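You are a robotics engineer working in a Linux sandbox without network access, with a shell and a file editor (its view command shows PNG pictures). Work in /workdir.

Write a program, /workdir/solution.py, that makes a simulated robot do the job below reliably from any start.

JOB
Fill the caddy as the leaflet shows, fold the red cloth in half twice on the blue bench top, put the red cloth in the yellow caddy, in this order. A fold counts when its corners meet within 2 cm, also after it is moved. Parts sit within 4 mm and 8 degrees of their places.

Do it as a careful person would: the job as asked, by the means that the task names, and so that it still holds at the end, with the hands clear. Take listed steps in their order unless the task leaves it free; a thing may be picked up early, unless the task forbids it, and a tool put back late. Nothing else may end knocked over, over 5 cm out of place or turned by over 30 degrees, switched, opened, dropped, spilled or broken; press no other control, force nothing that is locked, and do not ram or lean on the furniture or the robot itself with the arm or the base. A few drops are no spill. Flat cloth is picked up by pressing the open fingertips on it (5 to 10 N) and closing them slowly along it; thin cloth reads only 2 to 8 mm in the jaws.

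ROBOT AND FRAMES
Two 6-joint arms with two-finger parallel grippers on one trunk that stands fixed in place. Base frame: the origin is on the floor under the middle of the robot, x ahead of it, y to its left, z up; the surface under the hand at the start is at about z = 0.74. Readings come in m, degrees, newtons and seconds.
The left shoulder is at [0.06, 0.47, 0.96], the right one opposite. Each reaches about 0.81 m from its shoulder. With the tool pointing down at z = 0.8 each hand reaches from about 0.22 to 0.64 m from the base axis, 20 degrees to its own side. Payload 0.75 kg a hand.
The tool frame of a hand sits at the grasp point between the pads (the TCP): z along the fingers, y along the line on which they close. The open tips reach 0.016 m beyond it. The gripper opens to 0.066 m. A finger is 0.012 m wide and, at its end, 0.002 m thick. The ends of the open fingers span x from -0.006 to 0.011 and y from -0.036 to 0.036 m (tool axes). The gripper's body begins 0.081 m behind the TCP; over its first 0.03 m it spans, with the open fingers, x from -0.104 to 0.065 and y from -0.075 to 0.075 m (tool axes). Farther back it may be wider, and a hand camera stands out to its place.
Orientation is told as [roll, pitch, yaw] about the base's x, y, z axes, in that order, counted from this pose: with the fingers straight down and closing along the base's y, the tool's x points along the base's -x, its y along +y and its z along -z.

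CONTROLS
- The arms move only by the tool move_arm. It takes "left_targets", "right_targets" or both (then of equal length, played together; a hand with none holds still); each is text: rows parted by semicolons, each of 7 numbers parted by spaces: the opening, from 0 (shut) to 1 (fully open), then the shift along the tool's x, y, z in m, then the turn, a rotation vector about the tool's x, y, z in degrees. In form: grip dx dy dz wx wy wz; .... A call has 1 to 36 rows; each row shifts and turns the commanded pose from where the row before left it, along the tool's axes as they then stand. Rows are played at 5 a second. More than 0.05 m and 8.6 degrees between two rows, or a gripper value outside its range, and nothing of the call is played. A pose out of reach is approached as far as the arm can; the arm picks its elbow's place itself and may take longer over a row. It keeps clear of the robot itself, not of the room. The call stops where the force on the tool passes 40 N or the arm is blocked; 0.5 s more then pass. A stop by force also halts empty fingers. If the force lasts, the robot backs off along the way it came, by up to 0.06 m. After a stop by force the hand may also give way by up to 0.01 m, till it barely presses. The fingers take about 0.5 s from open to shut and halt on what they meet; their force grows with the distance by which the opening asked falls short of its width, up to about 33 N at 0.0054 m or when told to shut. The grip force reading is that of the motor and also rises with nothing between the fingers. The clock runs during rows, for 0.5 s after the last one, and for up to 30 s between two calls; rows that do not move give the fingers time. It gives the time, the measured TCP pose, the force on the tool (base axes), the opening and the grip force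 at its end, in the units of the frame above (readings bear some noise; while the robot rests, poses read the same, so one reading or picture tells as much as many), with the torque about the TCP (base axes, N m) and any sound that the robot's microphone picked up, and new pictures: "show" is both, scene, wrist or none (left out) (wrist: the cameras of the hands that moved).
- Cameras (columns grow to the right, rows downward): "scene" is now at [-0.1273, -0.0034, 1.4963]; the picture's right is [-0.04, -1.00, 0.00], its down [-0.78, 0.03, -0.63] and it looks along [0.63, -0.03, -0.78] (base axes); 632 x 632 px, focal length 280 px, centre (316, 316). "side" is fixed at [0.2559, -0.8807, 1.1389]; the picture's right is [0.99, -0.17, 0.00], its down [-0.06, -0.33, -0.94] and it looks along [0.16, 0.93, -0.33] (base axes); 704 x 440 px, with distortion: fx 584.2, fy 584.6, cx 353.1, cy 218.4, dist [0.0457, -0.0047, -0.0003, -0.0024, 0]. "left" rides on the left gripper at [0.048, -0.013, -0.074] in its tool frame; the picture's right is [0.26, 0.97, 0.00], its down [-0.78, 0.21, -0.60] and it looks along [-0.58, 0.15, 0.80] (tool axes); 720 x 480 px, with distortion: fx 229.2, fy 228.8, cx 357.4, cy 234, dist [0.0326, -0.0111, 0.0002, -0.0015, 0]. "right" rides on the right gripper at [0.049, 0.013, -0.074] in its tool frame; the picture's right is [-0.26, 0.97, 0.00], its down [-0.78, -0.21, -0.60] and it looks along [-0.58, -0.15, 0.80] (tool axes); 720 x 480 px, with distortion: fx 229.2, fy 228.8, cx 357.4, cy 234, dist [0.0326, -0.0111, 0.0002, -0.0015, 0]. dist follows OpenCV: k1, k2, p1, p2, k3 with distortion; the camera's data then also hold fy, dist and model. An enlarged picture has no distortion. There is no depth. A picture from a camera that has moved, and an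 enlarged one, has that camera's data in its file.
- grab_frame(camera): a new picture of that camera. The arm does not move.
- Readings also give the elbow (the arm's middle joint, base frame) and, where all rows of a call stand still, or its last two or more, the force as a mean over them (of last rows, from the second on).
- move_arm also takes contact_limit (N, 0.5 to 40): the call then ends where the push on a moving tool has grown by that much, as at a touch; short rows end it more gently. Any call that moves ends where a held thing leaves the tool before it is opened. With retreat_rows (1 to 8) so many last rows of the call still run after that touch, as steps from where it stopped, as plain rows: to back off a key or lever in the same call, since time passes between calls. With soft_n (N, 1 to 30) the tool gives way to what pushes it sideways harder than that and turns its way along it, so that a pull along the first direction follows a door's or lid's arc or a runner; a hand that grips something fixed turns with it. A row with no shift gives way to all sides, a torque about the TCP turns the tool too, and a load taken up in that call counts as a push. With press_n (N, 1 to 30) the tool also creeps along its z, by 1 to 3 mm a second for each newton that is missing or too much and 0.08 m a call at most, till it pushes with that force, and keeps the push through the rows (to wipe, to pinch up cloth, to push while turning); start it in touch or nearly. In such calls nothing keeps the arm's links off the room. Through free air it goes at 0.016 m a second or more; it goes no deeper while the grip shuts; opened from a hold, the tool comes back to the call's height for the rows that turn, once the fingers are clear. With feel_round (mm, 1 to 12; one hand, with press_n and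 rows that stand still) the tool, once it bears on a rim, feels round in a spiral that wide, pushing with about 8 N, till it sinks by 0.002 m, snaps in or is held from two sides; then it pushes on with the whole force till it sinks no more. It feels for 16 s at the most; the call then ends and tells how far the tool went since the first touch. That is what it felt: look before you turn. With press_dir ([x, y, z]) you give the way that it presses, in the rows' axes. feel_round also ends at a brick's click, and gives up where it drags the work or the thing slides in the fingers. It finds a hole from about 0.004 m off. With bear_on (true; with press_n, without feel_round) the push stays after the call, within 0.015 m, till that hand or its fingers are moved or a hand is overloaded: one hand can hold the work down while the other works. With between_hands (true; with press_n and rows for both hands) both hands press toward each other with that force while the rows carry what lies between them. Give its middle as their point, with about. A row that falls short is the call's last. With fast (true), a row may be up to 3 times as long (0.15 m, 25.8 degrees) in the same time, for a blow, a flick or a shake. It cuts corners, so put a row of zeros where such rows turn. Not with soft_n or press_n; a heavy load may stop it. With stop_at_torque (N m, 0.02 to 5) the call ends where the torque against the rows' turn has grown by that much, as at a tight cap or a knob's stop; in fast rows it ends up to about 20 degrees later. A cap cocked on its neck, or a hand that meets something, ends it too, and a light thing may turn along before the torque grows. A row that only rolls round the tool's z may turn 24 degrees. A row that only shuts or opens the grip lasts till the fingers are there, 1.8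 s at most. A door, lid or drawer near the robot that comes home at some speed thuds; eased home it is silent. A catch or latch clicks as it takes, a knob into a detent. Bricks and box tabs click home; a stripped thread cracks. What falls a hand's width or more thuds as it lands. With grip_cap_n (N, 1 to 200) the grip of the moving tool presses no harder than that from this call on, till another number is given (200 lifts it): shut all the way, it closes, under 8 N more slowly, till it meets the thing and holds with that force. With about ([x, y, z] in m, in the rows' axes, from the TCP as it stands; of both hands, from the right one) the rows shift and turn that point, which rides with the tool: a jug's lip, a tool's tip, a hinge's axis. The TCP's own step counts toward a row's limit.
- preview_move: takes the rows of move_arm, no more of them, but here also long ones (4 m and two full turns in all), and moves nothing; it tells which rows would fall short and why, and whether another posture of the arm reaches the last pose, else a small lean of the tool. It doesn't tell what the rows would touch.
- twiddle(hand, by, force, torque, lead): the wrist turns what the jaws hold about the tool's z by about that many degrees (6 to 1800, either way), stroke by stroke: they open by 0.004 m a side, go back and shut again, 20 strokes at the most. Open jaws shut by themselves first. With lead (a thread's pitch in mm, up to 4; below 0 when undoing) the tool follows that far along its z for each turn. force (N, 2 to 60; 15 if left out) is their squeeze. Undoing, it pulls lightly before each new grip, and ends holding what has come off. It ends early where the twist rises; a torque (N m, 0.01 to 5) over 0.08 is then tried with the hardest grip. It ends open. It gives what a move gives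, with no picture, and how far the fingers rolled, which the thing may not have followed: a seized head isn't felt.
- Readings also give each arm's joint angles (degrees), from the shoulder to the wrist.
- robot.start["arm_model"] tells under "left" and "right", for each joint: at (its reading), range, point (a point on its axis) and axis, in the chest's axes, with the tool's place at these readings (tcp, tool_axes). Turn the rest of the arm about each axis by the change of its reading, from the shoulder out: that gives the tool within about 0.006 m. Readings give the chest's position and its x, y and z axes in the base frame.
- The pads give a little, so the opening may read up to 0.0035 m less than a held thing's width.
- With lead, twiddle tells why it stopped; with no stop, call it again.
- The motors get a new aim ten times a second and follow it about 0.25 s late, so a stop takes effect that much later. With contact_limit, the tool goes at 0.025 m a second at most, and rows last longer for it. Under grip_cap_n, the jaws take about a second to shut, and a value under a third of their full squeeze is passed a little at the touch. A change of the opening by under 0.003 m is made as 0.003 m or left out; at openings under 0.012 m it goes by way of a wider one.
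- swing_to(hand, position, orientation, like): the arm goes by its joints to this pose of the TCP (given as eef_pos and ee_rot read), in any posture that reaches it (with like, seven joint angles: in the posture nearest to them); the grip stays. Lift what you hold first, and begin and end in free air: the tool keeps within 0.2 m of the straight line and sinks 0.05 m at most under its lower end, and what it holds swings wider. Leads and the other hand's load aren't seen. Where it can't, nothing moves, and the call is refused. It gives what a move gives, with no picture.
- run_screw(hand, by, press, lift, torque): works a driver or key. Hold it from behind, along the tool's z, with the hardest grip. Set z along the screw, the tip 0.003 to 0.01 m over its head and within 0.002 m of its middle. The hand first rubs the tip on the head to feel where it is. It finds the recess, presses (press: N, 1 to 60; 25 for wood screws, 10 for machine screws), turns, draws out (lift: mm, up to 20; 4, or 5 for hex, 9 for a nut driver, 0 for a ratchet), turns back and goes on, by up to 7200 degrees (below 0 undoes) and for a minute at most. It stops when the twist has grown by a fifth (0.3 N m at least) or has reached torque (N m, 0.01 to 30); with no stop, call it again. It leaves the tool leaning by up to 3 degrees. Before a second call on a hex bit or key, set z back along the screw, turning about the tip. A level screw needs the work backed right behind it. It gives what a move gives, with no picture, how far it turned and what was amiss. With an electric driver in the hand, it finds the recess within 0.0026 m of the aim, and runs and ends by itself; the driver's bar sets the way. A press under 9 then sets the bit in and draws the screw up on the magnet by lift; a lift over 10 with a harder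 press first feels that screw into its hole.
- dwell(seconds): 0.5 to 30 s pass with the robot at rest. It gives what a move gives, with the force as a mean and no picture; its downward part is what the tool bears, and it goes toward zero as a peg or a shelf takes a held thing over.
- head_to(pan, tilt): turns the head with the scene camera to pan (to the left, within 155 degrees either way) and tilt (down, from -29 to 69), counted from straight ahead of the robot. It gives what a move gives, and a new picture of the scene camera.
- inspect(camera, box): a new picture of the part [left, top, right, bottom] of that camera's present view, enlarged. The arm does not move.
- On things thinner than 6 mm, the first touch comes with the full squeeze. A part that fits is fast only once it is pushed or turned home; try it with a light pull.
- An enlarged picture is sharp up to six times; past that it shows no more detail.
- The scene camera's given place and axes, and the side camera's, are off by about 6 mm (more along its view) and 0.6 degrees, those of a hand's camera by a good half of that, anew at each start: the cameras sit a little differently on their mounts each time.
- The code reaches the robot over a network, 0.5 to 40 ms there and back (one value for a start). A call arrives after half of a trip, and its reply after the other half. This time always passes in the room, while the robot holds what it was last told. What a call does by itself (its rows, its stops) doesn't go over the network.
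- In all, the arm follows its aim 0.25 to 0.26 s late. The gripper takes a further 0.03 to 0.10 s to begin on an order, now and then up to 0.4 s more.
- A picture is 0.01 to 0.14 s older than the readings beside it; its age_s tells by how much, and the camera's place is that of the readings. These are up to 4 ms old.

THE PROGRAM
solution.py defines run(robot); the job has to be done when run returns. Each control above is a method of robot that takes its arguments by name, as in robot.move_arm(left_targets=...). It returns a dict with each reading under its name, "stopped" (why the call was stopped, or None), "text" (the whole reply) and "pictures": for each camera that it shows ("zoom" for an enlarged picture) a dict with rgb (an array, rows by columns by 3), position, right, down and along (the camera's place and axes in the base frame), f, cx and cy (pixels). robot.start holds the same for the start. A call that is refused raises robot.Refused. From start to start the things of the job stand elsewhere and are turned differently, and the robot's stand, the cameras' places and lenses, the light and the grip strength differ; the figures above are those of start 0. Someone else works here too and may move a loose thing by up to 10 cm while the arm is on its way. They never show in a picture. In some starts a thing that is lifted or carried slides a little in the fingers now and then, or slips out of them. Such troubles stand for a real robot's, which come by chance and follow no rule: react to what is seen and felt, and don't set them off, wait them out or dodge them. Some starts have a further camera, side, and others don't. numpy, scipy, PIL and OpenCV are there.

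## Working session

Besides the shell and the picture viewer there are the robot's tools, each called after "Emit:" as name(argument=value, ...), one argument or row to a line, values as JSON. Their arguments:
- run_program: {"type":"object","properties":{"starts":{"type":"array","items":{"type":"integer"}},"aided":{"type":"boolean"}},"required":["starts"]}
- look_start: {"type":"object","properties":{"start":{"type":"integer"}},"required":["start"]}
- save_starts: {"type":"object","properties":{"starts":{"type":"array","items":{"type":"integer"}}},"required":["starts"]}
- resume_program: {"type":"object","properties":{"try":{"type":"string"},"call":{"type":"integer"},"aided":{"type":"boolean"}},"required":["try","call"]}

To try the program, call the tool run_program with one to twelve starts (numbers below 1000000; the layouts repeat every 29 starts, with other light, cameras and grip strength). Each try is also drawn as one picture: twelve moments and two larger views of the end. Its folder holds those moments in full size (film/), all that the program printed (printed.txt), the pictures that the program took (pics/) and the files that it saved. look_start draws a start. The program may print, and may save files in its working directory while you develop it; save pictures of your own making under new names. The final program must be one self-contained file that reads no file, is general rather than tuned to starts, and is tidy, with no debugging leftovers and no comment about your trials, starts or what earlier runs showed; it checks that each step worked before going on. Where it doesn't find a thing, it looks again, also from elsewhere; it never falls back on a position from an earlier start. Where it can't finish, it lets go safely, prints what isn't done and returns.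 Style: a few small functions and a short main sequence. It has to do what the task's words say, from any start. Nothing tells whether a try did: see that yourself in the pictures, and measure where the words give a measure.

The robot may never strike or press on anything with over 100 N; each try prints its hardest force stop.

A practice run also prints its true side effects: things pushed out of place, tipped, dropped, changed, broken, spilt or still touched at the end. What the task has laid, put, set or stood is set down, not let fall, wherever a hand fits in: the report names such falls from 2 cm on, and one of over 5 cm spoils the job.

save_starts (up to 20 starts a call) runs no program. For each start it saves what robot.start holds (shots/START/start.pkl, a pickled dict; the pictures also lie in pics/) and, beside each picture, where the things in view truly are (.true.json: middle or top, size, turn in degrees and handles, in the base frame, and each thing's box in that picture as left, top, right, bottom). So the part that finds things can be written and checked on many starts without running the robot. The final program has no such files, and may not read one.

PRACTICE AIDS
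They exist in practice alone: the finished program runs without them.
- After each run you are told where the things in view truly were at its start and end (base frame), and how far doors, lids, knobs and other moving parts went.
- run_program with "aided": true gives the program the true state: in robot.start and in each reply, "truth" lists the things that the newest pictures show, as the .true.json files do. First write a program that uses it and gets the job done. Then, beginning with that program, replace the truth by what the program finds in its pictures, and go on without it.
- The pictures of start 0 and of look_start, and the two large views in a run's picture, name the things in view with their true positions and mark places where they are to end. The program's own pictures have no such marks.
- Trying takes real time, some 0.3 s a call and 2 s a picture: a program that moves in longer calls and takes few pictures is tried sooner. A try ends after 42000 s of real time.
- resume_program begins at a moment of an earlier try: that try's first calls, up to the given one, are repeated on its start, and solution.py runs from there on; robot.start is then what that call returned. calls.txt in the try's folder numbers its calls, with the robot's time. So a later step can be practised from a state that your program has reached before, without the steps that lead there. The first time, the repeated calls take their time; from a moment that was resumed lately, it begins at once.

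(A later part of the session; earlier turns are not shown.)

```bash
cd /workdir && cat src/a_base.py src/b_item.py t126.py; grep -n "def colours" -A25 src/b_view.py
```

```text
"""Fill the sampling caddy, fold the cloth twice and lay it in the caddy.

Poses are 4 x 4 matrices in the base frame; lengths are in metres.
"""
import collections
import contextlib
import itertools
import re

import cv2
import numpy as np
from scipy.spatial.transform import Rotation

inv, norm, rad = np.linalg.inv, np.linalg.norm, np.radians
UP = np.array([0.0, 0.0, 1.0])
DOWN = np.diag([-1.0, 1.0, -1.0])   # the tool's axes with the fingers straight down
TIP = np.array([[1, 0, 0, 0.0025], [0, 1, 0, 0], [0, 0, 1, 0.016], [0, 0, 0, 1]])   # between the fingertips
BENCH = 0.74
RIM = 0.034                         # height of the caddy's block of holes
WALL = 0.0255                       # height of the caddy's walls
FLOOR = 0.005                       # height of the caddy's floor
BAY = np.array([-0.028, 0, FLOOR])  # the middle of the caddy's open bay
HOLES = {                           # x, y and radius in the caddy's frame, as the leaflet shows
    "red": (0.1, -0.099, 0.0185), "green": (0.1, -0.052, 0.0185),
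    "blue": (0.1, -0.005, 0.0185), "purple": (0.1, 0.042, 0.0185),
    "spirit": (0.1, 0.079, 0.0134), "thermometer": (0.0825, 0.109, 0.0077),
    "marker": (0.1175, 0.109, 0.0077)}


class Trouble(Exception):
    """A step did not work."""


class Halt(Trouble):
    """A move was cut short."""


# ---------------------------------------------------------------- geometry

def turn(vector):
    return Rotation.from_rotvec(vector).as_matrix()


def frame(axes=np.eye(3), origin=(0, 0, 0)):
    pose = np.eye(4)
    pose[:3, :3], pose[:3, 3] = axes, origin
    return pose


def nudge(step):
    """The pose of a shift and a rotation vector."""
    return frame(turn(step[3:6]), step[:3])


def twist(pose):
    return np.r_[pose[:3, 3], Rotation.from_matrix(pose[:3, :3]).as_rotvec()]


def apply(pose, points):
    return np.asarray(points) @ pose[:3, :3].T + pose[:3, 3]


def apply_each(poses, edges):
    return np.einsum("kij,snj->skni", poses[:, :3, :3], edges) + poses[:, None, :3, 3]


def shifted(pose, by):
    return frame(pose[:3, :3], pose[:3, 3] + by)


def gap(start, goal):
    """Shift and rotation vector from one pose to another, in base axes."""
    return np.r_[(goal - start)[:3, 3], twist(goal @ inv(start))[3:]]


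def blend(start, goal, share):
    step = gap(start, goal) * share
    return frame(turn(step[3:]) @ start[:3, :3], start[:3, 3] + step[:3])


def unit(vector):
    return vector / (norm(vector, axis=-1, keepdims=True) + 1e-12)


def heading(vector):
    return np.arctan2(vector[1], vector[0])


def along(angle):
    return np.array([np.cos(angle), np.sin(angle), 0.0])


def tool_pose(point, yaw, tilt=0.0):
    """The fingers lean from straight down toward `yaw` and close level, across it."""
    return frame(turn(UP * yaw) @ turn([0, -tilt, 0]) @ DOWN, point)


def tip_pose(point, yaw, tilt=0.0, roll=0.0):
    """The same with the fingertips at the point, and rolled about the level line along `yaw`."""
    return frame(turn(along(yaw) * roll) @ tool_pose(point, yaw, tilt)[:3, :3], point) @ inv(TIP)


def leaned(pose, spin):
    """A tool's pose turned about its fingertips."""
    tips = pose @ TIP
    return frame(turn(spin) @ tips[:3, :3], tips[:3, 3]) @ inv(TIP)


def on_bench(point, yaw=0.0):
    return frame(turn(UP * yaw), (point[0], point[1], BENCH))


def slopes(function, at):
    """The value of a function and its Jacobian."""
    value = function(at)
    return value, np.stack([(function(at + 1e-5 * e) - value) / 1e-5 for e in np.eye(len(at))], 1)


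# ---------------------------------------------------------------- the parts

Part = collections.namedtuple("Part", "name cap body height radius shoulder cap_radius cap_foot grip shiny", defaults=[False])
BOTTLE = (0.085, 0.0177, 0.06, 0.0135, 0.07, 0.087)
PEN = (0.125, 0.0067, 0.1, 0.0077, 0.1, 0.114)
PARTS = [*(Part(colour, colour, "white", *BOTTLE) for colour in ("purple", "blue", "green", "red")),
         Part("spirit", "black", "black", 0.089, 0.0124, 0.062, 0.0095, 0.072, 0.089, shiny=True),
         Part("thermometer", "orange", "grey", *PEN, shiny=True), Part("marker", "black", "black", *PEN)]

UPRIGHT = [np.eye(3)]               # the axes of a part that stands, and of one that has fallen over
LYING = [turn(UP * yaw) @ turn([0, np.pi / 2, 0]) for yaw in rad(np.arange(0, 360, 6))]

PALETTE = [                         # how things show, in shade and in gloss
    ("bench", 130, 155, 180), ("bench", 158, 176, 200), ("white", 215, 215, 215), ("grey", 115, 120, 132),
    ("black", 55, 52, 56), ("black", 85, 84, 90), ("yellow", 200, 175, 50), ("yellow", 235, 225, 150),
    ("yellow", 160, 130, 30), ("orange", 225, 135, 50), ("orange", 230, 160, 95), ("purple", 170, 88, 208),
    ("purple", 170, 122, 205), ("blue", 70, 125, 215), ("blue", 105, 155, 230), ("green", 80, 187, 117),
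    ("green", 104, 182, 146), ("red", 217, 86, 85), ("red", 225, 135, 133)]


def colours(view):
    """For each pixel, the name of the nearest colour of the palette; the bench sets the white balance."""
    def tone(rgb):
        return np.log(np.asarray(rgb) + 12) @ [[1.6, 0, 0.15], [-1.6, 1, 0.15], [0, -1, 0.15]]

    ahead = view.on_plane(np.indices(view.rgb.shape[:2])[::-1].transpose(1, 2, 0), BENCH)[..., 0]
    bench = view.rgb[(view.rgb[..., 2] > 1.1 * view.rgb[..., 0] + 5) & (ahead > 0.25) & (ahead < 0.85)]
    gains = PALETTE[0][1:] / np.median(bench, 0) if len(bench) else np.ones(3)
    tones = tone(view.rgb * np.sqrt(gains * gains.mean()))
    return np.array([name for name, *_ in PALETTE])[np.argmin([norm(tones - tone(rgb), axis=2) for _, *rgb in PALETTE], 0)]


def coverage(view, mask, feet, axis, heights, widths):
    """For each foot of a part, the share of points at these heights and sideways offsets that fall on the mask."""
    sides = unit(np.cross(axis, feet - view.pose[:3, 3]))[:, None]
    height, width = np.array(list(itertools.product(heights, widths))).T[..., None]
    return np.nan_to_num(sample(mask.astype(np.float32), view.pixel(feet[:, None] + axis * height + sides * width))).mean(1)


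def likeness(view, masks, part, feet, axis):
    """For each foot, how well the colours on and round the part's cap and body fit, from 0 to 1."""
    def share(which, heights, widths):
        return coverage(view, masks[which], feet, axis, heights, widths)

    cap, body = np.linspace(part.cap_foot, part.height, 4), np.linspace(part.height - 0.08, part.cap_foot - 0.025, 5)
    inside, outside = np.array([-0.7, 0, 0.7]), np.array([-1, 1])
    return (share(0, cap, inside * part.cap_radius) * (0.4 + 0.6 * share(1, body, inside * part.radius))
            * (1 - share(0, cap, outside * (part.cap_radius + 0.004)))
            * (1 - share(0, [part.height + 1.5 * part.cap_radius + 0.004], inside * part.cap_radius) / 2)
            * (1 - share(1, body, outside * (part.radius + 0.004))))


def find_part(view, part, attitudes):
    """The likeliest poses of a part in a picture, best first; it is UPRIGHT or LYING."""
    tones = colours(view)
    masks, cap = (tones == part.cap, tones == part.body), (part.cap_foot + part.height) / 2
    height = BENCH + 0.002 + (cap if attitudes is UPRIGHT else part.radius)
    caps = view.on_plane(np.argwhere(masks[0][::2, ::2])[:, ::-1] * 2, height)
    caps = caps[(caps[:, 0] > 0.17) & (caps[:, 0] < 0.8)][:30000]
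    caps = caps[::1 + len(caps) * len(attitudes) // 200000]
    scores = np.array([likeness(view, masks, part, caps - axes[:, 2] * cap, axes[:, 2]) for axes in attitudes if len(caps)])
    for _ in range(4):
        if scores.max(initial=0) > 0.15:
            which, where = np.unravel_index(scores.argmax(), scores.shape)
            yield frame(attitudes[which], caps[where]) @ frame(origin=-UP * cap)
            scores = scores * (norm(caps - caps[where], axis=1) > 0.03)


def cap_cover(view, part, pose):
    """The share of a part's cap that shows in its colour."""
    return coverage(view, colours(view) == part.cap, pose[None, :3, 3], pose[:3, 2],
                    np.linspace(part.cap_foot + 0.003, part.height, 5), np.linspace(-0.6, 0.6, 5) * part.cap_radius)[0]


def plausible(view, part, pose):
    """Whether the cap has its colour there, and a fallen part has bench, caddy or cloth on both sides."""
    ground = (colours(view) == "bench") | (yellowness(view.rgb) > 0.17) | (redness(view.rgb) > 0.2)
    beside = coverage(view, ground, pose[None, :3, 3], pose[:3, 2], np.linspace(-0.015, part.height + 0.015, 9),
                      np.array([-1, 1]) * (part.radius + 0.015))
    return cap_cover(view, part, pose) > 0.22 and (pose[2, 2] > 0.5 or beside[0] > 0.5)


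def settled(view, part, pose):
    """A part's seen pose, made upright; or else made level and slid along the line of sight onto the bench."""
    axes, cap, eye = UPRIGHT[0], apply(pose, UP * part.grip), view.pose[:3, 3]
    if pose[2, 2] < 0.5:
        axes = turn(UP * heading(pose[:, 2])) @ LYING[0]
        cap = eye + (cap - eye) * (BENCH + 0.002 + part.radius - eye[2]) / (cap - eye)[2]
    return frame(axes, cap) @ frame(origin=-UP * part.grip)


def part_edges(part, eye):
    """Short edges on a part's outline and under its cap, seen from a point; all in the part's frame."""
    facing, edges = heading(eye), []
    for radius, low, high in ((part.radius, 0.001, part.shoulder), (part.cap_radius, part.cap_foot, part.height - 0.001)):
        half = np.arccos(min(radius / norm(eye[:2]), 1))
        for side, z in itertools.product((-half, half), np.arange(low + 0.002, high - 0.002, 0.002)):
            edges.append([along(facing + side) * radius + UP * (z + end) for end in (0, 0.0005)])
        rims = [(low, eye[2] > 0 or low > 0.001)] + [(high, eye[2] < high)] * (low > 0.001)
        for z, near in rims:
            for angle in np.linspace(-half, half, 20) if near else np.linspace(half, 2 * np.pi - half, 28):
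                edges.append([along(facing + angle + end) * radius + UP * z for end in (-0.02, 0.02)])
    return np.transpose(edges, (1, 0, 2))


def contrast(before, after):
    """Over 1 where two colours differ clearly."""
    return norm(before - after, axis=-1) / (0.0125 * (before + after).mean(-1) + 2)


def fit_part(view, part, pose, spread):
    """A part's pose (origin at its foot) fitted to a picture, and the share of its edges there that were met.

    The spread bounds the shift of its top and its lean from the given pose.
    """
    edges = part_edges(part, apply(inv(pose), view.pose[:3, 3])) - UP * part.height
    smooth, blurred = (cv2.GaussianBlur(view.rgb, (0, 0), sigma) for sigma in (1, 2.5))
    steps = np.random.default_rng(0).uniform(-1, 1, (3000, 6)) * np.r_[spread, 0]
    tops = pose @ frame(origin=UP * part.height) @ np.array([nudge(step) for step in steps])
    middle, normal = middles(view.pixel(apply_each(tops, edges[:, ::2])))
    scores = np.nansum(np.minimum(contrast(sample(blurred, middle + 2 * normal), sample(blurred, middle - 2 * normal)), 6), 1)

    def strength(pixels):
        rows = sample(smooth, pixels)
        return np.log2(1 + contrast(rows[:, :-4], rows[:, 4:]))

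    fits = []
    for top in tops[np.argsort(-scores)[:6]]:
        x, _, met = fit_edges(lambda x: view.pixel(apply(top @ nudge(np.r_[x, 0]), edges)), strength,
                              np.array(spread) / 2, (10, 6, 4, 3, 3))
        top = top @ nudge(np.r_[x, 0])
        shown = np.isfinite(sample(smooth[..., 0], view.pixel(apply(top, edges)))).mean()
        fits.append((top @ frame(origin=-UP * part.height), met.mean() / max(shown, 0.6)))
    return max(fits, key=lambda fit: fit[1])


def fit_foot(view, part, pose, foot):
    """A shiny part mirrors what is under it, so its foot shows well only against a dark hole; edges beyond the
    expected foot are shadows. Gives the pose, leaned about the grip, whose foot lies on such an edge, and how clear that is."""
    facing = heading(apply(inv(pose), view.pose[:3, 3]))
    arc = [along(facing + angle) * part.radius + UP * 0.001 for angle in np.linspace(-0.7, 0.7, 15)]
    leans = np.arange(-33, 8) * 0.002
    poses = np.array([pose @ frame(turn(along(facing - np.pi / 2) * lean), UP * part.grip) @ frame(origin=-UP * part.grip)
                      for lean in leans + apply(inv(pose), foot) @ along(facing) / part.grip])
    red = np.log(sample(view.rgb[..., 0] + 10, view.pixel(apply_each(poses, np.array([arc]))[0])))
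    drops = np.fmax(np.percentile(red[:-4] - red[4:], 20, axis=1), 0.15 * (leans[2:-2] == 0))
    return poses[2 + drops.argmax()], drops.max()


def fit_near(view, part, pose):
    """The same for a part near a pose; where its edges are faint, the search starts from its colours."""
    fits = [fit_part(view, part, pose, (0.015, 0.015, 0.009, 0.02, 0.02))]
    if fits[0][1] < 0.55:
        fits += [fit_part(view, part, pose, spread)
                 for spread in ((0.027, 0.027, 0.012, 0.03, 0.03), (0.012, 0.012, 0.009, 0.13, 0.13))]
        seeded = [fit_part(view, part, guess, (0.004, 0.004, 0.008, 0.02, 0.02))
                  for guess in find_part(view, part, UPRIGHT if pose[2, 2] > 0.5 else LYING)]
        fits += [fit for fit in seeded if norm((fit[0] - pose)[:2, 3]) < 0.03]
    return max(fits, key=lambda fit: fit[1])


import pickle,json,sys
exec(''.join(open(f'src/{f}.py').read() for f in ('a_base','b_view','b_item')))
from multiprocessing import Pool
N={'purple':'purple capped bottle','blue':'blue capped bottle','green':'green capped bottle','red':'red capped bottle','spirit':'small spirit bottle','thermometer':'thermometer case','marker':'black labelling marker'}
P={N[p.name]:p for p in PARTS}
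def load(f):
    p=json.load(open(f[:-4]+'.json')); p['rgb']=cv2.imread(f)[...,::-1]; return View(p)
cases=[]
for key,k,d in pickle.load(open('lying.pkl','rb')):
    if k not in P or key[3]>120: continue
    v=View.__new__(View); v.rgb=cv2.imdecode(d['rgb'],1).astype(np.float32); v.pose,v.focal,v.centre,v.dist=d['pose'],d['focal'],d['centre'],d['dist']
    cases.append((key[0].replace('_start','/'),P[k],v,apply(d['G'],d['T'][k]['centre'])))
cases.append(('158/361',PARTS[5],load('runs/158_start361/pics/269_zoom.png'),np.array([.483,-.162,.753])))
def one(i):
    name,part,v,c=cases[i]; out='-'
    for r,g in enumerate(find_part(v,part,LYING)):
        e=norm((apply(g,UP*part.height/2)-c)[:2])
        if e<.06: out=f'{r}:{e*1e3:.0f}'; break
    return f'{name}={out}'
if __name__=='__main__':
    R=Pool(8).map(one,range(len(cases)))
    for p in PARTS: print(p.name,*[r for r,c in zip(R,cases) if c[1]==p])
    if len(sys.argv)>1:
        ims=[]
        for (name,part,v,c),r in zip(cases,R):
            if part.name==sys.argv[1]:
                u=v.pixel(c); im=cv2.resize(cv2.getRectSubPix(v.rgb.astype(np.uint8),(100,100),tuple(u)),(200,200))[...,::-1].copy(); cv2.putText(im,r,(2,14),0,.5,(0,0,255),1); ims.append(im)
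        while len(ims)%7: ims.append(0*ims[0])
        cv2.imwrite('mont.png',np.vstack([np.hstack(ims[i:i+7]) for i in range(0,len(ims),7)]))
```

```bash
cd /workdir && cat src/g_main.py; cat t124.py; cat mkf.sh mk.sh; cat src/x_dev.py src/x_dev2.py
```

```text
# ---------------------------------------------------------------- the job

def withdraw(cell):
    """Let go safely: what a hand holds is lowered first."""
    for arm in cell.arms:
        with contextlib.suppress(Trouble, cell.robot.Refused):
            drop = (arm.tip() if arm.held is None else (arm.hand() @ arm.held)[:3, 3])[2] - BENCH - 0.01
            if arm.grip == 0 and arm.reading("finger_gap") > 0.001 and drop > 0.01:
                arm.move(arm.eased(shifted(arm.hand(), -UP * drop)), contact_limit=15)
        with contextlib.suppress(Trouble, cell.robot.Refused):
            arm.held = None
            arm.jaws(max(arm.grip, 0.7))
            if arm.tip()[2] < BENCH + 0.15:
                rise(arm)


def persist(cell, step, *arguments, till=None):
    """Take a step with the cloth, and anew after a mishap; `till` looks whether it has worked."""
    for _ in range(3):
        try:
            outcome = step(cell, *arguments)
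            if till is None:
                return outcome
        except Trouble as trouble:
            print(f"{trouble}; trying again")
            withdraw(cell)
        if till and till():
            return
    raise Trouble(f"the step '{step.__name__.replace('_', ' ')}' doesn't work")


def halved(cell, size, side):
    """Whether the cloth, which had that depth and width, is now half as long on one side."""
    cloth = see_cloth(cell)
    seen = np.array([cloth.depth, cloth.width])
    if np.abs(seen - size / (1 + np.eye(2)[side])).max() < 0.035:
        return True
    if np.abs(seen - size).max() < 0.045:
        return False
    raise Trouble("the cloth is out of shape")


def in_bay(cell):
    """Whether the cloth lies in the caddy's bay."""
    cloth = see_cloth(cell)
    cloth_truth(cell,'bay',F=cell.caddy@frame(origin=BAY)) #DEV
    return norm((apply(inv(cell.caddy), cloth.middle) - BAY)[:2]) < 0.07


def make_room(cell):
    """Slide the caddy to the right where it would keep the right hand from the cloth."""
    overview(cell)
    cell.home = cell.caddy
    if right_limit(cell) > 0.08:
        haul(cell, [shifted(cell.home, EY * (limit - right_limit(cell))) for limit in (0.02, 0.04, 0.06, 0.07, 0.08)], 0.018)


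def fold(cell):
    make_room(cell)
    flat = see_cloth(cell)
    size = np.array([flat.depth, flat.width])
    persist(cell, first_fold, flat.depth, till=lambda: halved(cell, size, 0))
    cell.more=dict(size=size,home=cell.home); save(cell,'fold1') #DEV
    persist(cell, second_fold, persist(cell, Brink, END_GRIP), till=lambda: halved(cell, size / (2, 1), 1))


def put_away(cell):
    """Slide the caddy within the left hand's reach, and lay the cloth in it."""
    haul(cell, BERTHS, 0.018)
    recalibrate(cell.left)
    errors = cell.left.errors
    persist(cell, turn_cloth)
    cell.more=dict(home=cell.home,errors=errors); save(cell,'turned') #DEV
    persist(cell, lay_in, persist(cell, Brink, CORNER_GRIP), errors, till=lambda: in_bay(cell))


def slide_back(cell):
    if cell.home is not None:
        haul(cell, [cell.home], 0.026)


def check(cell):
    """Look it all over; a part that has left its hole is put back."""
    missing = [part.name for part in PARTS if not (seated(cell, part) or stow(cell, part))] + ["cloth"] * (not in_bay(cell))
    if missing:
        raise Trouble(f"not seen in the caddy: {', '.join(missing)}")


def run(robot):
    cell = Cell(robot)
    todo = {"fill the caddy": fill, "fold the cloth": fold, "put the cloth in the caddy": put_away,
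            "slide the caddy back": slide_back, "check it all": check}
    try:
        _note(robot.start) #DEV
        survey(cell)
        if TRUTH: cell.G=to_scene(cell) #DEV
        for arm in cell.arms:
            calibrate(arm)
        for name, step in list(todo.items()):
            step(cell)
            del todo[name]
            save(cell,step.__name__) #DEV
        print("The job is done.")
    except Exception as trouble:
        import traceback; print(traceback.format_exc()[-900:]) #DEV
        withdraw(cell)
            slide_back(cell)
            todo.pop("slide the caddy back", None)
        print(f"Stopped, because {trouble}. Not done: {', '.join(todo)}.")
import glob,re,collections,numpy as np
H=collections.Counter(); X=[]
for r in range(118,170):
  for d in sorted(glob.glob(f'runs/{r}_*')):
    try: L=open(d+'/log.txt').read().split('\n')
    except: continue
    for i,l in enumerate(L):
        if l.startswith('stood') and l.split()[1] in('marker','thermometer'):
            part=l.split()[1]; t=int(l.split()[-1][:-1]); nx=next((m for m in L[i+1:] if m.startswith(('loc','Trace'))),'')
            ok=nx.startswith('loc '+part) and int(nx.split()[-1][:-1])<20
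            plan=[m for m in L[:i] if m.startswith('plan')][-1]
            if 'LYING' in plan: continue
            H[part[:2],plan.split()[1][0],t,ok]+=1
            if not ok:
                print(d,plan); print('\n'.join('    '+m[:140] for m in L[i-6:i+3]))
print(sorted(H.items()))
#!/bin/bash
/workdir/mk.sh d_fill e_haul f_fold x_dev x_dev2 g_main x_resume
#!/bin/bash
cd /workdir; cat src/a_base.py src/b_view.py src/b_item.py src/c_arm.py $(for f in "$@"; do echo src/$f.py; done) > solution.py; python3 -m py_compile solution.py; date
import pickle
np.set_printoptions(precision=3,suppress=True,linewidth=170)
TRUTH={}
import builtins
_log=open('log.txt','w')
def print(*a): builtins.print(*a,file=_log,flush=True)
_call=Cell.call
def _note(r):
    for t in r.get('truth') or []: TRUTH[t['name']+('T' if 'top' in t else '')]=t
def _spy(self,control,**a):
    r=_call(self,control,**a); _note(r)
    if r.get('stopped'): print('STOP',r['time_s'],r['stopped'][:90],[(r[s+'_eef_pos'],r[s+'_force']) for s in ('left','right') if s+' hand' in r['stopped']])
    extra=[l for l in r['text'].split('\n') if not l.startswith(('left_','right_','time_s','chest','head pan','truth','left joints','right joints','stopped','stops so')) and l.strip()]
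    if extra and control in ('move_arm','swing_to'): print('TEXT',r.get('time_s'),' | '.join(extra)[:260])
    return r
Cell.call=_spy
U=np.repeat([1e3,57.3],3)
LAYS=np.array([[0.455, -0.2, 0.384, 0.258], [0.51, -0.227, 0.398, 0.266], [0.509, -0.284, 0.399, 0.239], [0.534, -0.249, 0.385, 0.236], [0.44, -0.045, 0.404, 0.432], [0.511, -0.257, 0.401, 0.272], [0.56, -0.494, 0.455, 0.02], [0.455, -0.35, 0.384, 0.06], [0.557, -0.21, 0.459, 0.298], [0.496, -0.358, 0.41, 0.104], [0.455, -0.2, 0.41, 0.204], [0.471, -0.299, 0.384, 0.208], [0.474, -0.45, 0.415, 0.072], [0.505, -0.15, 0.447, 0.284], [0.455, -0.3, 0.387, 0.146], [0.487, -0.394, 0.405, 0.165], [0.507, -0.344, 0.383, 0.118], [0.455, -0.2, 0.415, 0.232], [0.51, -0.259, 0.407, 0.264], [0.481, -0.324, 0.418, 0.088], [0.539, -0.256, 0.397, 0.171], [0.447, -0.406, 0.377, 0.079], [0.526, -0.317, 0.388, 0.114], [0.48, -0.354, 0.385, 0.134], [0.483, -0.216, 0.386, 0.219], [0.455, -0.2, 0.403, 0.221], [0.473, -0.22, 0.414, 0.266], [0.488, -0.237, 0.413, 0.227], [0.565, -0.34, 0.419, 0.154]])
def layout():
    return int(np.argmin(norm(LAYS-[*TRUTH['yellow caddy']['centre'][:2],*TRUTH['red cloth']['centre'][:2]],axis=1)))
def say(arm,tag='',goal=None):
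    H=arm.hand()
    print(tag,arm.side[0],'t',arm.cell.reply['time_s'],H[:3,3],'' if goal is None else (gap(goal,H)*U).round(1),'F',arm.reading('force'),'gap',arm.reading('finger_gap'),arm.reading('gripper_force'))
def to_scene(cell):
    t=TRUTH['yellow caddy']; return cell.caddy@inv(frame(turn(UP*rad(t['yaw'])),(*t['centre'][:2],BENCH)))
def cloth_old(cell,tag='',pic=True):
    if not hasattr(cell,'cbox'):
        m=np.array(TRUTH['red cloth']['centre']); cell.cbox=m+np.array([[-.2,.25,0],[.2,-.25,0],[.2,.25,.12],[-.2,-.25,0]])
    if pic: cell.scene(cell.cbox)
    t=TRUTH['red cloth']; c=apply(cell.G,t['own_corners'])
    print(tag,'cloth',(c-[0,0,.74]).__mul__(1000).round().astype(int).tolist(),t['top_z'],t.get('lies_open')); return c

def guarded(f):
    def run(robot):
        try: f(robot)
        except Exception:
            import traceback; print(traceback.format_exc()[-700:])
    return run
N={'purple':'purple capped bottle','blue':'blue capped bottle','green':'green capped bottle','red':'red capped bottle','spirit':'small spirit bottle','thermometer':'thermometer case','marker':'black labelling marker'}
D=[]
def keep(tag,v,arm,part,**more):
    D.append(dict(tag=tag,k=part.name,rgb=cv2.imencode('.png',v.rgb.astype(np.uint8))[1],pose=v.pose,focal=v.focal,centre=v.centre,dist=v.dist,hand=arm.hand(),truth=dict(TRUTH.get(N[part.name],{})),caddy=arm.cell.caddy,**more))
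    pickle.dump(D[-1],open('d.pkl','ab'))
def err(cell,part,pose):
    t=TRUTH.get(N[part.name])
    if not t: return ''
    return ((apply(pose,UP*part.height/2)-apply(cell.G,t['centre']))*1e3).round(1),round((np.degrees(heading(pose[:,0])-heading(cell.G[:,0]))-t['yaw']+90+180)%360-180),t['tilt']
def again(robot):
    """pop the next queued experiment and rebuild the cell of its try"""
    import os,types
    jobs=eval(open('/workdir/queue.txt').read())
    here=np.array(robot.start['left_joint angles']); t=robot.start['time_s']
    for i,(name,kw) in enumerate(jobs):
        if not any(abs(float(l.split()[1])-t)<.11 and 'swing_to' in l for l in open(f'/workdir/runs/{name}/calls.txt') if l[0].isdigit()): continue
        try: os.close(os.open(f'/workdir/q/{i}',os.O_CREAT|os.O_EXCL)); break
        except FileExistsError: pass
    print('JOB',i,name,kw)
    s=pickle.load(open(f"/workdir/runs/{kw.pop('state',name)}/{kw.pop('file','state')}.pkl","rb"))
    first=s.get('start') or pickle.load(open(f"/workdir/shots/{name.split('start')[1]}/start.pkl",'rb'))
    cell=Cell(types.SimpleNamespace(start=first)); cell.robot,cell.reply,cell.first,cell.more=robot,robot.start,first,s.get('more',{}); _note(first)
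    cell.home=cell.more.get('home'); cell.caddy,cell.G,cell.scene_error=s['caddy'],s['G'],s['se']
    for a,e in zip(cell.arms,s['errors']): a.errors,a.doubt,a.aim,a.leaning=e; a.grip=.45
    cell.lenses['scene']=View(cell.call('head_to',pan=s.get('pan',0),tilt=50)['pictures']['scene'])
    return cell,kw
V=dict(off=.0035,tilt=6,most=41,skip=0,tab=.024,gx=.06,hz=.003,hn=4,ex=.008,ey=.002)
def own(cell): return apply(cell.G, TRUTH['red cloth']['own_corners'])
def spread(c): return int(round(1e3*max(norm(a-b) for a in c for b in c)))
def mm(x): return (np.array(x)*1e3).round().astype(int).tolist()
def cloth_truth(cell,tag,seen=None,pic=False,F=None):
    if not TRUTH: return
    if pic:
        m=apply(cell.G,TRUTH['red cloth']['centre']); t=cell.left.tip(); m=(m+t)/2 if t[2]<1.06 else m; m[2]=.8; cell.scene(m+np.array([[-.15,.25,-.06],[.15,-.25,0],[.15,.2,.14],[-.15,-.25,-.06]]))
    c=own(cell); t=TRUTH['red cloth']
    print('C',tag,cell.reply['time_s'],mm(c[0]-[0,0,BENCH]),'rel',mm(c[1:]-c[0]),'S',spread(c),'pairs',spread(c[[0,3]]),spread(c[[1,2]]),t['top_z'],t['lies_open'],
      '' if F is None else ('inF',mm(apply(inv(F),c)[:,:2].mean(0)),mm(apply(inv(F),apply(cell.G,t['corners']))[:,:2])))
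    if seen is not None: print('  seen',mm((seen.corners-apply(cell.G,t['corners'])[[np.argmin(norm(apply(cell.G,t['corners'])-k,axis=1)) for k in seen.corners]])[:,:2]),'box-own',mm((seen.corner(0)-c[0])[:2]),mm((seen.corner(1)-c[1])[:2]),'size',mm([seen.depth,seen.width]),round(np.degrees(heading(seen.ahead))))
def intool(arm):
    if TRUTH: print('  tool',mm(apply(inv(arm.hand()@TIP),own(arm.cell))),arm.reading('finger_gap'),arm.reading('gripper_force'))
def caddy_truth(cell,pose):
    if not TRUTH: return
    t=TRUTH['yellow caddyT']; T=cell.G@frame(turn(UP*rad(t['yaw'])),(*t['top'][:2],BENCH))@frame(origin=(.028,0,0))
    print('caddy',T[:2,3],t['yaw'],'off plan',(gap(pose,T)*U).round()[[0,1,5]],'seen',(gap(T,cell.caddy)*U).round()[[0,1,5]],[np.r_[e[0],e[2]].round().astype(int).tolist() for p in PARTS for e in [err(cell,p,seat(T,p))] if e])
def begin(robot,arms=(0,1)):
    cell=Cell(robot); _note(robot.start); k=layout(); survey(cell); cell.G=to_scene(cell)
    for i in arms: calibrate(cell.arms[i]); cell.arms[i].park()
    return cell,k
def save(cell,name='state'):
    if not TRUTH: return
    cell.clear(); cell.left.swing(tool_pose((0.27,0.62,1.085),rad(35))); print('SAVE',name,cell.reply['time_s']); pickle.dump(dict(start=getattr(cell,'first',cell.robot.start),more=getattr(cell,'more',{}),errors=[(a.errors,a.doubt,a.aim,a.leaning) for a in cell.arms],caddy=cell.caddy,G=cell.G,se=cell.scene_error,pan=round(cell.reply['head pan, tilt'][0]/10)*10),open(name+'.pkl','wb'))
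def start_no(robot):
    import glob
    for f in glob.glob('/workdir/shots/*/start.pkl'):
        s=pickle.load(open(f,'rb'))
        if s['left_joint angles']==robot.start['left_joint angles'] and np.allclose(s['pictures']['scene']['position'],robot.start['pictures']['scene']['position'],atol=1e-5): return int(f.split('/')[-2])
    return -1
def inF(cell,tag,F,pic=False):
    if not TRUTH: return
    if pic: cell.scene(apply(F,[[-.18,.03,0],[.05,-.42,0],[.05,.03,.2],[-.18,-.42,0]]))
    c=apply(inv(F),own(cell)); print('F',tag,mm(c[[0,3,1,2]]),'d',mm((c[[0,3]].mean(0)-c[[1,2]].mean(0))[:2]),'S',spread(c),cell.left.reading('finger_gap'))
def ab(cell,poses):
    if not TRUTH: return
    cell.view=cell.scene(box_round(cell.cloth.outline,.04)); c=own(cell); out=[]
    for arm,n,f in ((cell.left,0,3),(cell.right,1,2)):
        u=unit(c[f]-c[n]); t=arm.tip(); out.append(np.array([(t-c[n])@u,(c[f]-t)@u]))
    return np.array(out)
def pack(v): return dict(rgb=cv2.imencode('.png',v.rgb.astype(np.uint8))[1],pose=v.pose,focal=v.focal,centre=v.centre,dist=v.dist)
def pinch_note(cell,poses,A):
    if not TRUTH: return
    C=ab(cell,poses)
    print('Q',*[f"| t{np.degrees(np.arccos(-poses[a][2,2])):.0f} {mm(A[i,0]-A[i,1])} {mm(A[i]-C[i])} ={mm(C[i,0]-C[i,1])} g{a.reading('finger_gap')*1e4:.0f}" for i,a in enumerate(poses)])
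    pickle.dump(dict(before=pack(cell.cloth.view),after=pack(cell.view),tips=[a.tip() for a in poses],own=own(cell),A=A,C=C,gaps=[a.reading('finger_gap') for a in poses]),open('pinch.pkl','ab'))
def lnote(cell,tag):
    if not TRUTH: return
    cell.scene([[.28,-.03,.74],[.6,-.03,.74],[.55,.25,.92],[.28,.25,.74]]); c=own(cell); l,r=cell.left.tip(),cell.right.tip()
    print('L',tag,'left',mm(c[0]-l),mm(c[3]-l),'right',mm(c[1]-r),mm(c[2]-r),'pairs',spread(c[[0,3]]),spread(c[[1,2]]),'bend',[round(float(a.bend(a.hand())),2) for a in cell.arms])
def land_note(cell,poses):
    c=cell.cloth
    print('land',[(round(float((a.tip()-(p@TIP)[:3,3])@c.ahead*1e3),1),round(float((a.tip()-(p@TIP)[:3,3])@c.leftward*1e3),1),round(float(np.degrees(gap(p,a.hand())[3:]@c.leftward)),1)) for a,p in poses.items()])
    if V.get('cross'):
        for a,k in ((cell.right,[0,3]),(cell.left,[1,2])): a.look(box_round(c.corners[k],np.array([.015,0,.01])))
```

```bash
cd /workdir && python3 t124.py | cut -c1-400
```

```text
runs/130_start10 plan left [ 0.387 -0.067  0.745] [ 36. -40. 300.] 
      low [ 0.1  0.2 26.8] 0.002 0.9 [-0.2, -0.5, 4.0]
      low [ 0.7 -0.6 25.4] 0.002 1.4 [1.1, -3.5, 5.0]
      low [ 0.6 -0.4 23.4] 0.002 1.5 [2.1, -2.8, 4.1]
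      low [-0.3 -0.6 20.6] 0.002 0.8 [-0.4, 0.1, 2.9]
      low [-0.  -1.4 20.3] 0.002 2.5 [2.0, -5.1, 5.9]
      low [-0.1 -1.5 20.4] 0.002 4.7 [-7.4, 9.5, 4.6]
    stood thermometer (array([-89.6, 361.4,  59.5]), -78, 89)
    over 239 0.2
    cand thermometer 0.003 0.14 [ 0.478 -0.541  0.739] [-0.001 -0.002  1.   ]
runs/133_start5 plan right [ 0.429 -0.125  0.745] [ 0. 10. 40.] 
      low [ 1.3  1.  28.7] 0.002 1.4 [4.6, 5.5, 2.7]
      low [ 1.3  1.  28. ] 0.002 2.6 [0.6, 0.4, 3.3]
      low [-0.5 -0.7 25.6] 0.002 2.0 [2.4, 3.2, 2.8]
      low [-0.6 -0.8 25.5] 0.002 3.7 [0.3, -0.8, 2.0]
      low [-0.9 -1.3 24.2] 0.002 4.0 [-3.8, -4.8, 2.6]
      low [ 2.4  2.2 24.3] 0.002 5.6 [2.3, 3.6, 4.4]
    stood marker (array([ 2.1,  3.3, -9.5]), 140, 177)
    TEXT 371.7 heard: thud
    the marker isn't seen in the fingers; trying again
runs/133_start5 plan right [ 0.429 -0.125  0.745] [ 0. 50. 40.] 
      low [-1.1 -0.3  4.5] 0.002 1.3 [-2.4, -1.1, 2.3]
      low [-0.7 -0.3  2.4] 0.002 0.7 [-3.2, -2.6, 3.3]
      low [ 0.3 -0.2  1.3] 0.002 1.1 [-3.9, -3.6, 5.0]
      low [0.4 0.  1.3] 0.002 2.6 [-1.3, -3.1, 8.2]
      low [1.2 0.8 1.2] 0.002 3.8 [-2.2, -2.7, 8.3]
      low [1.7 1.3 1.1] 0.002 5.0 [-2.7, -3.9, 11.7]
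    stood marker (array([-1.4, -0.6, -0.5]), -58, 176)
    the marker doesn't go into its hole; trying again
    over 247 0.3
runs/137_start271 plan right [ 0.461 -0.111  0.745] [44. 40. 40.] 
      low [-0.3 -0.5 26.1] 0.002 0.0 [-0.4, 2.4, 4.1]
      low [-0.9  0.6 23.9] 0.002 0.0 [0.4, 2.6, 3.6]
      low [-1.6  1.2 22.3] 0.002 0.3 [-0.8, 1.4, 5.0]
      low [-0.3  1.3 22.5] 0.002 2.4 [0.9, 2.8, 6.0]
      low [-0.8  2.7 22.2] 0.002 4.2 [-0.4, 3.5, 7.4]
      low [ 1.3 -0.9 22.3] 0.002 6.4 [-3.4, -0.7, 9.8]
    stood thermometer (array([-2. ,  1. , -0.5]), -176, 2)
    over 173 1.0
    cand thermometer 0.003 0.05 [ 0.604 -0.618  0.743] [ 0.003 -0.003  1.   ]
runs/138_start279 plan left [ 0.4  -0.06  0.74] [ 30. -30. 300.] 
      low [-0.7  0.9 22.2] 0.002 0.0 [-1.9, 1.4, 3.5]
      low [ 0.6 -1.4 22.4] 0.002 1.9 [2.3, -4.9, 4.3]
      low [ 1.  -1.5 20.2] 0.002 1.9 [4.9, -8.4, 7.0]
      low [ 1.1 -2.  20.2] 0.002 4.1 [-0.7, 0.9, 6.8]
      low [ 1.1 -1.5 20.2] 0.002 6.2 [1.9, -3.9, 7.3]
    eased l t 361.2 [ 0.402 -0.061  0.855] [-0.1  0.1 -0.  -0.   0.1 -0. ] F [2.3, -4.5, 6.6] gap 0.0148 19.9
    stood marker (array([-0.1,  2.5, -0.5]), -154, 2)
    opened l t 363.5 [ 0.402 -0.061  0.855] [-0.  -0.1  0.  -0.   0.   0. ] F [-2.5, 3.2, -1.0] gap 0.0429 0.0
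    TEXT 365.5 heard: thud, thud
runs/142_start271 plan 10 left [ 0.381 -0.11   0.745] [ 38. 300.]
      low [ 0.4 -1.6 24.3] 0.002 3.1 [0.6, -0.7, 3.8]
      P c 113 hand off [-2.6 -2.9 -0.1] [ 0.  -0.1 -0.3] est tilt [-0.3 -0. ] fit [-0.8 -0.1] vis [-1.  -0.1] footz 7.4 1 [0.374, -0.111, 0.808]
      low [ 1.2 -0.8 22.4] 0.002 3.4 [1.5, -3.2, 4.9]
      P c 110 hand off [-2.5 -2.2  0.3] [-0.1  0.1 -0.2] est tilt [-0.4 -0. ] fit [-1.  -0.3] vis [-0.9 -0.2] footz 7.0 1 [0.374, -0.111, 0.808]
      low [ 1.7 -1.1 22. ] 0.002 5.1 [-4.0, 6.9, 6.0]
    eased l t 62.9 [ 0.381 -0.11   0.858] [-0.5  0.1  0.1  0.2 -0.1  0.1] F [-3.9, 8.3, 3.3] gap 0.0146 22.3
    stood marker (array([ 1. ,  1. , -0.5]), -156, 0)
      P eased 111 hand off [-2.4 -2.2  0.1] [-0.1  0.  -0.3] est tilt [-0.2 -0.2] fit [ 0.  -0.2] vis [ 0.  -0.1] footz 7.0 0 [0.374, -0.111, 0.
      P open 131 hand off [-2.5 -2.2 -0.4] [ 0.1  0.1 -0.3] est tilt [ 0.2 -0. ] fit [-0.  -0.8] vis [ 0.1 -0.9] footz 5.1 0 [0.373, -0.111, 0.8
runs/142_start275 plan 14 right [ 0.526 -0.216  0.745] [34. 30.]
      low [ 0.9 -0.5 22.2] 0.002 2.0 [-6.6, -4.5, 6.2]
      P c 36 hand off [-0.8 -2.  -0.8] [-0.2  0.  -0.3] est tilt [-0.5 -0.3] fit [ 1.1 -0.6] vis [ 1.1 -0.4] footz 7.2 2 [0.537, -0.213, 0.808]
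      low [ 2.2  0.4 22.2] 0.002 3.9 [-2.2, -2.9, 7.3]
      P c 36 hand off [-0.9 -2.2 -0.8] [-0.1  0.  -0.5] est tilt [-0.8 -0.1] fit [ 0.2 -0.2] vis [ 0.3 -0.1] footz 7.2 2 [0.537, -0.213, 0.808]
      low [ 3.3  1.2 22.2] 0.002 6.2 [-0.1, -1.1, 7.8]
    eased r t 61.8 [ 0.528 -0.217  0.859] [ 0.3 -0.3 -0.1  0.  -0.  -0.8] F [0.0, -0.4, 6.0] gap 0.0145 21.7
    stood marker (array([-2. ,  3. , -0.5]), -169, 2)
      P eased 36 hand off [-0.9 -1.8 -0.8] [-0.2  0.  -0.2] est tilt [-0.8 -0.1] fit [ 0.4 -0.3] vis [ 0.4 -0.1] footz 7.2 2 [0.537, -0.213, 0.8
      P open 36 hand off [-0.7 -2.  -0.7] [-0.3  0.1 -0.4] est tilt [-0.5  0.1] fit [-0.6  0.1] vis [-0.5  0.4] footz 5.9 1 [0.533, -0.214, 0.80
runs/142_start276 plan 15 right [ 0.46 -0.12  0.74] [38. 40.]
      low [ 2.8  0.9 21.2] 0.002 1.5 [-0.4, 2.6, 5.4]
      P c 22 hand off [-2.   2.1 -0.6] [0.4 0.3 0.3] est tilt [-0.3 -0.1] fit [ 0.2 -0.3] vis [ 0.5 -0.7] footz 1.1 1 [0.455, -0.125, 0.803]
      low [ 3.   1.  21.1] 0.002 4.1 [-0.6, -2.1, 7.7]
      P c 23 hand off [-2.   2.1 -0.6] [0.4 0.2 0.3] est tilt [-0.2 -0.2] fit [ 0.2 -0.2] vis [ 0.4 -0.6] footz 1.1 1 [0.455, -0.125, 0.803]
      low [ 2.4  1.  21.1] 0.002 6.7 [-2.5, -2.3, 9.4]
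    eased r t 62.6 [ 0.464 -0.117  0.853] [-0.1  0.1 -0.  -0.1  0.  -0.1] F [-2.9, -3.1, 7.2] gap 0.0143 22.3
    stood marker (array([-0.1, -1.5, -0.5]), -173, 1)
      P eased 24 hand off [-1.9  2.3 -0.8] [0.3 0.2 0.3] est tilt [-0.1 -0.1] fit [ 0.3 -0.2] vis [ 0.6 -0.5] footz 1.1 1 [0.455, -0.125, 0.803]
      P open 28 hand off [-2.   2.4 -0.4] [0.3 0.2 0.3] est tilt [ 0.9 -0.1] fit [-0.6 -0.6] vis [-0.4 -0.9] footz -4.9 1 [0.453, -0.126, 0.803]
runs/142_start279 plan 18 left [ 0.4  -0.06  0.74] [ 28. 300.]
      low [ 0.1 -1.5 20.1] 0.002 2.1 [-3.1, 5.4, 1.6]
      P c 167 hand off [1.5 0.4 1. ] [-0.1  0.1 -0.1] est tilt [0.3 0.2] fit [0.7 0.1] vis [0.8 0.2] footz -0.3 2 [0.403, -0.069, 0.803]
      low [ 0.1 -2.1 19.7] 0.002 3.2 [6.3, -10.6, 6.9]
      P c 168 hand off [1.5 0.6 1. ] [-0.2  0.1 -0.2] est tilt [0.5 0.2] fit [1.2 0.4] vis [1.2 0.5] footz -0.3 2 [0.403, -0.068, 0.803]
      low [-0.2 -1.3 19.7] 0.002 4.5 [-4.3, 4.8, 3.0]
    eased l t 71.4 [ 0.403 -0.065  0.854] [-0.2  0.2 -0.   0.1 -0.   0. ] F [-2.8, 5.1, 3.1] gap 0.0148 20.1
    stood marker (array([-1.2,  5.5, -0.5]), -153, 2)
      P eased 172 hand off [1.5 0.5 1. ] [-0.2  0.1 -0.2] est tilt [0.6 0.1] fit [0.7 0.3] vis [0.8 0.5] footz -0.3 2 [0.403, -0.068, 0.803]
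      P open 130 hand off [1.6 0.7 0.9] [-0.2  0.1 -0.2] est tilt [0.6 0.1] fit [-0.6 -1.3] vis [-0.5 -1.1] footz -0.4 2 [0.399, -0.066, 0.803]
runs/144_start281 plan right [ 0.4  -0.06  0.74] [34. 40. 50.] 
      low [ 2.3  2.5 27. ] 0.002 2.5 [-1.6, -2.1, 2.5]
      low [ 0.  -0.  24.9] 0.002 2.4 [-3.7, -5.5, 0.5]
      low [-0.2 -0.1 24. ] 0.002 2.8 [-8.2, -10.6, 1.6]
      low [ 0.1  0.5 24.2] 0.002 4.2 [-8.2, -9.7, 4.2]
      low [ 0.3  0.8 24.1] 0.002 5.3 [-7.6, -9.0, 6.0]
    eased r t 252.2 [ 0.408 -0.052  0.873] [ 1.   0.6  0.3  0.2 -0.2  0. ] F [1.6, 1.2, 0.5] gap 0.0147 22.4
    stood thermometer (array([-0.5, -0.6, -0.5]), 164, 7)
    opened r t 253.8 [ 0.408 -0.05   0.873] [ 0.1  1.2  0.1  0.4 -0.1 -0.1] F [3.8, 5.0, 2.6] gap 0.0426 0.0
    over 178 0.7
runs/160_start372 plan left [ 0.34 -0.02  0.74] [ 26. -40. 300.] 
      low [-0.2 -0.  24.4] 0.002 0.6 [2.1, -2.7, 4.8]
      low [ 0.   0.1 22.3] 0.002 0.4 [1.1, -1.8, 4.4]
      low [ 0.8 -1.  21.7] 0.002 1.8 [1.4, -1.2, 6.2]
      low [ 1.4 -1.5 21.7] 0.002 3.8 [0.9, -0.5, 7.8]
      low [ 2.3 -2.9 21.9] 0.002 6.1 [4.7, -6.3, 9.8]
    eased l t 483.6 [ 0.343 -0.022  0.855] [ 0.1  0.  -0.   0.  -0.  -0.1] F [0.9, -2.3, 7.8] gap 0.0148 24.9
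    stood marker (array([-6.3,  1.1, -0.5]), -148, 2)
    opened l t 486.1 [ 0.343 -0.022  0.855] [-0.4 -0.7  0.  -0.3  0.1  0. ] F [4.2, -6.6, 1.4] gap 0.0426 0.2
    TEXT 488.0 heard: thud
[(('ma', '1', 0, False), 1), (('ma', '1', 1, False), 1), (('ma', '1', 2, False), 2), (('ma', 'l', 0, True), 13), (('ma', 'l', 1, True), 47), (('ma', 'l', 2, False), 2), (('ma', 'l', 2, True), 12), (('ma', 'l', 3, True), 1), (('ma', 'r', 0, True), 4), (('ma', 'r', 1, True), 24), (('ma', 'r', 2, True), 8), (('ma', 'r', 3, True), 1), (('ma', 'r', 176, False), 1), (('ma', 'r', 177, False), 1), (('th',
```

```bash
cd /workdir && grep -l "set_down" src/*.py; cat src/l2.py; ls runs/142_start271 | head
```

```text
src/d_fill.py
src/m1.py
_mv=Arm.move
def mv(self,*goals,**o):
    if len(goals)<20: return _mv(self,*goals,**o)
    for i in range(0,len(goals),6):
        _mv(self,*goals[i:i+6],**o); self.cell.call('grab_frame',camera='scene')
        print(i,self.cell.reply['time_s'],(gap(goals[min(i+5,len(goals)-1)],self.hand())*U).round(1),self.reading('force'),self.reading('finger_gap'),TRUTH['yellow caddyT']['top'],TRUTH['yellow caddyT']['yaw'],[TRUTH[N[k]]['centre'][2] for k in ('red','purple','marker')],self.reading('joint angles'))
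Arm.move=mv
@guarded
def run(robot):
    cell=fresh(robot,238); calibrate(cell.right); cell.right.park()
    haul(cell,[cell.G@on_bench((.56,-.494),rad(119))],.026)
calls.txt
d.pkl
film
film.png
log.txt
pics
printed.txt
solution.py
```

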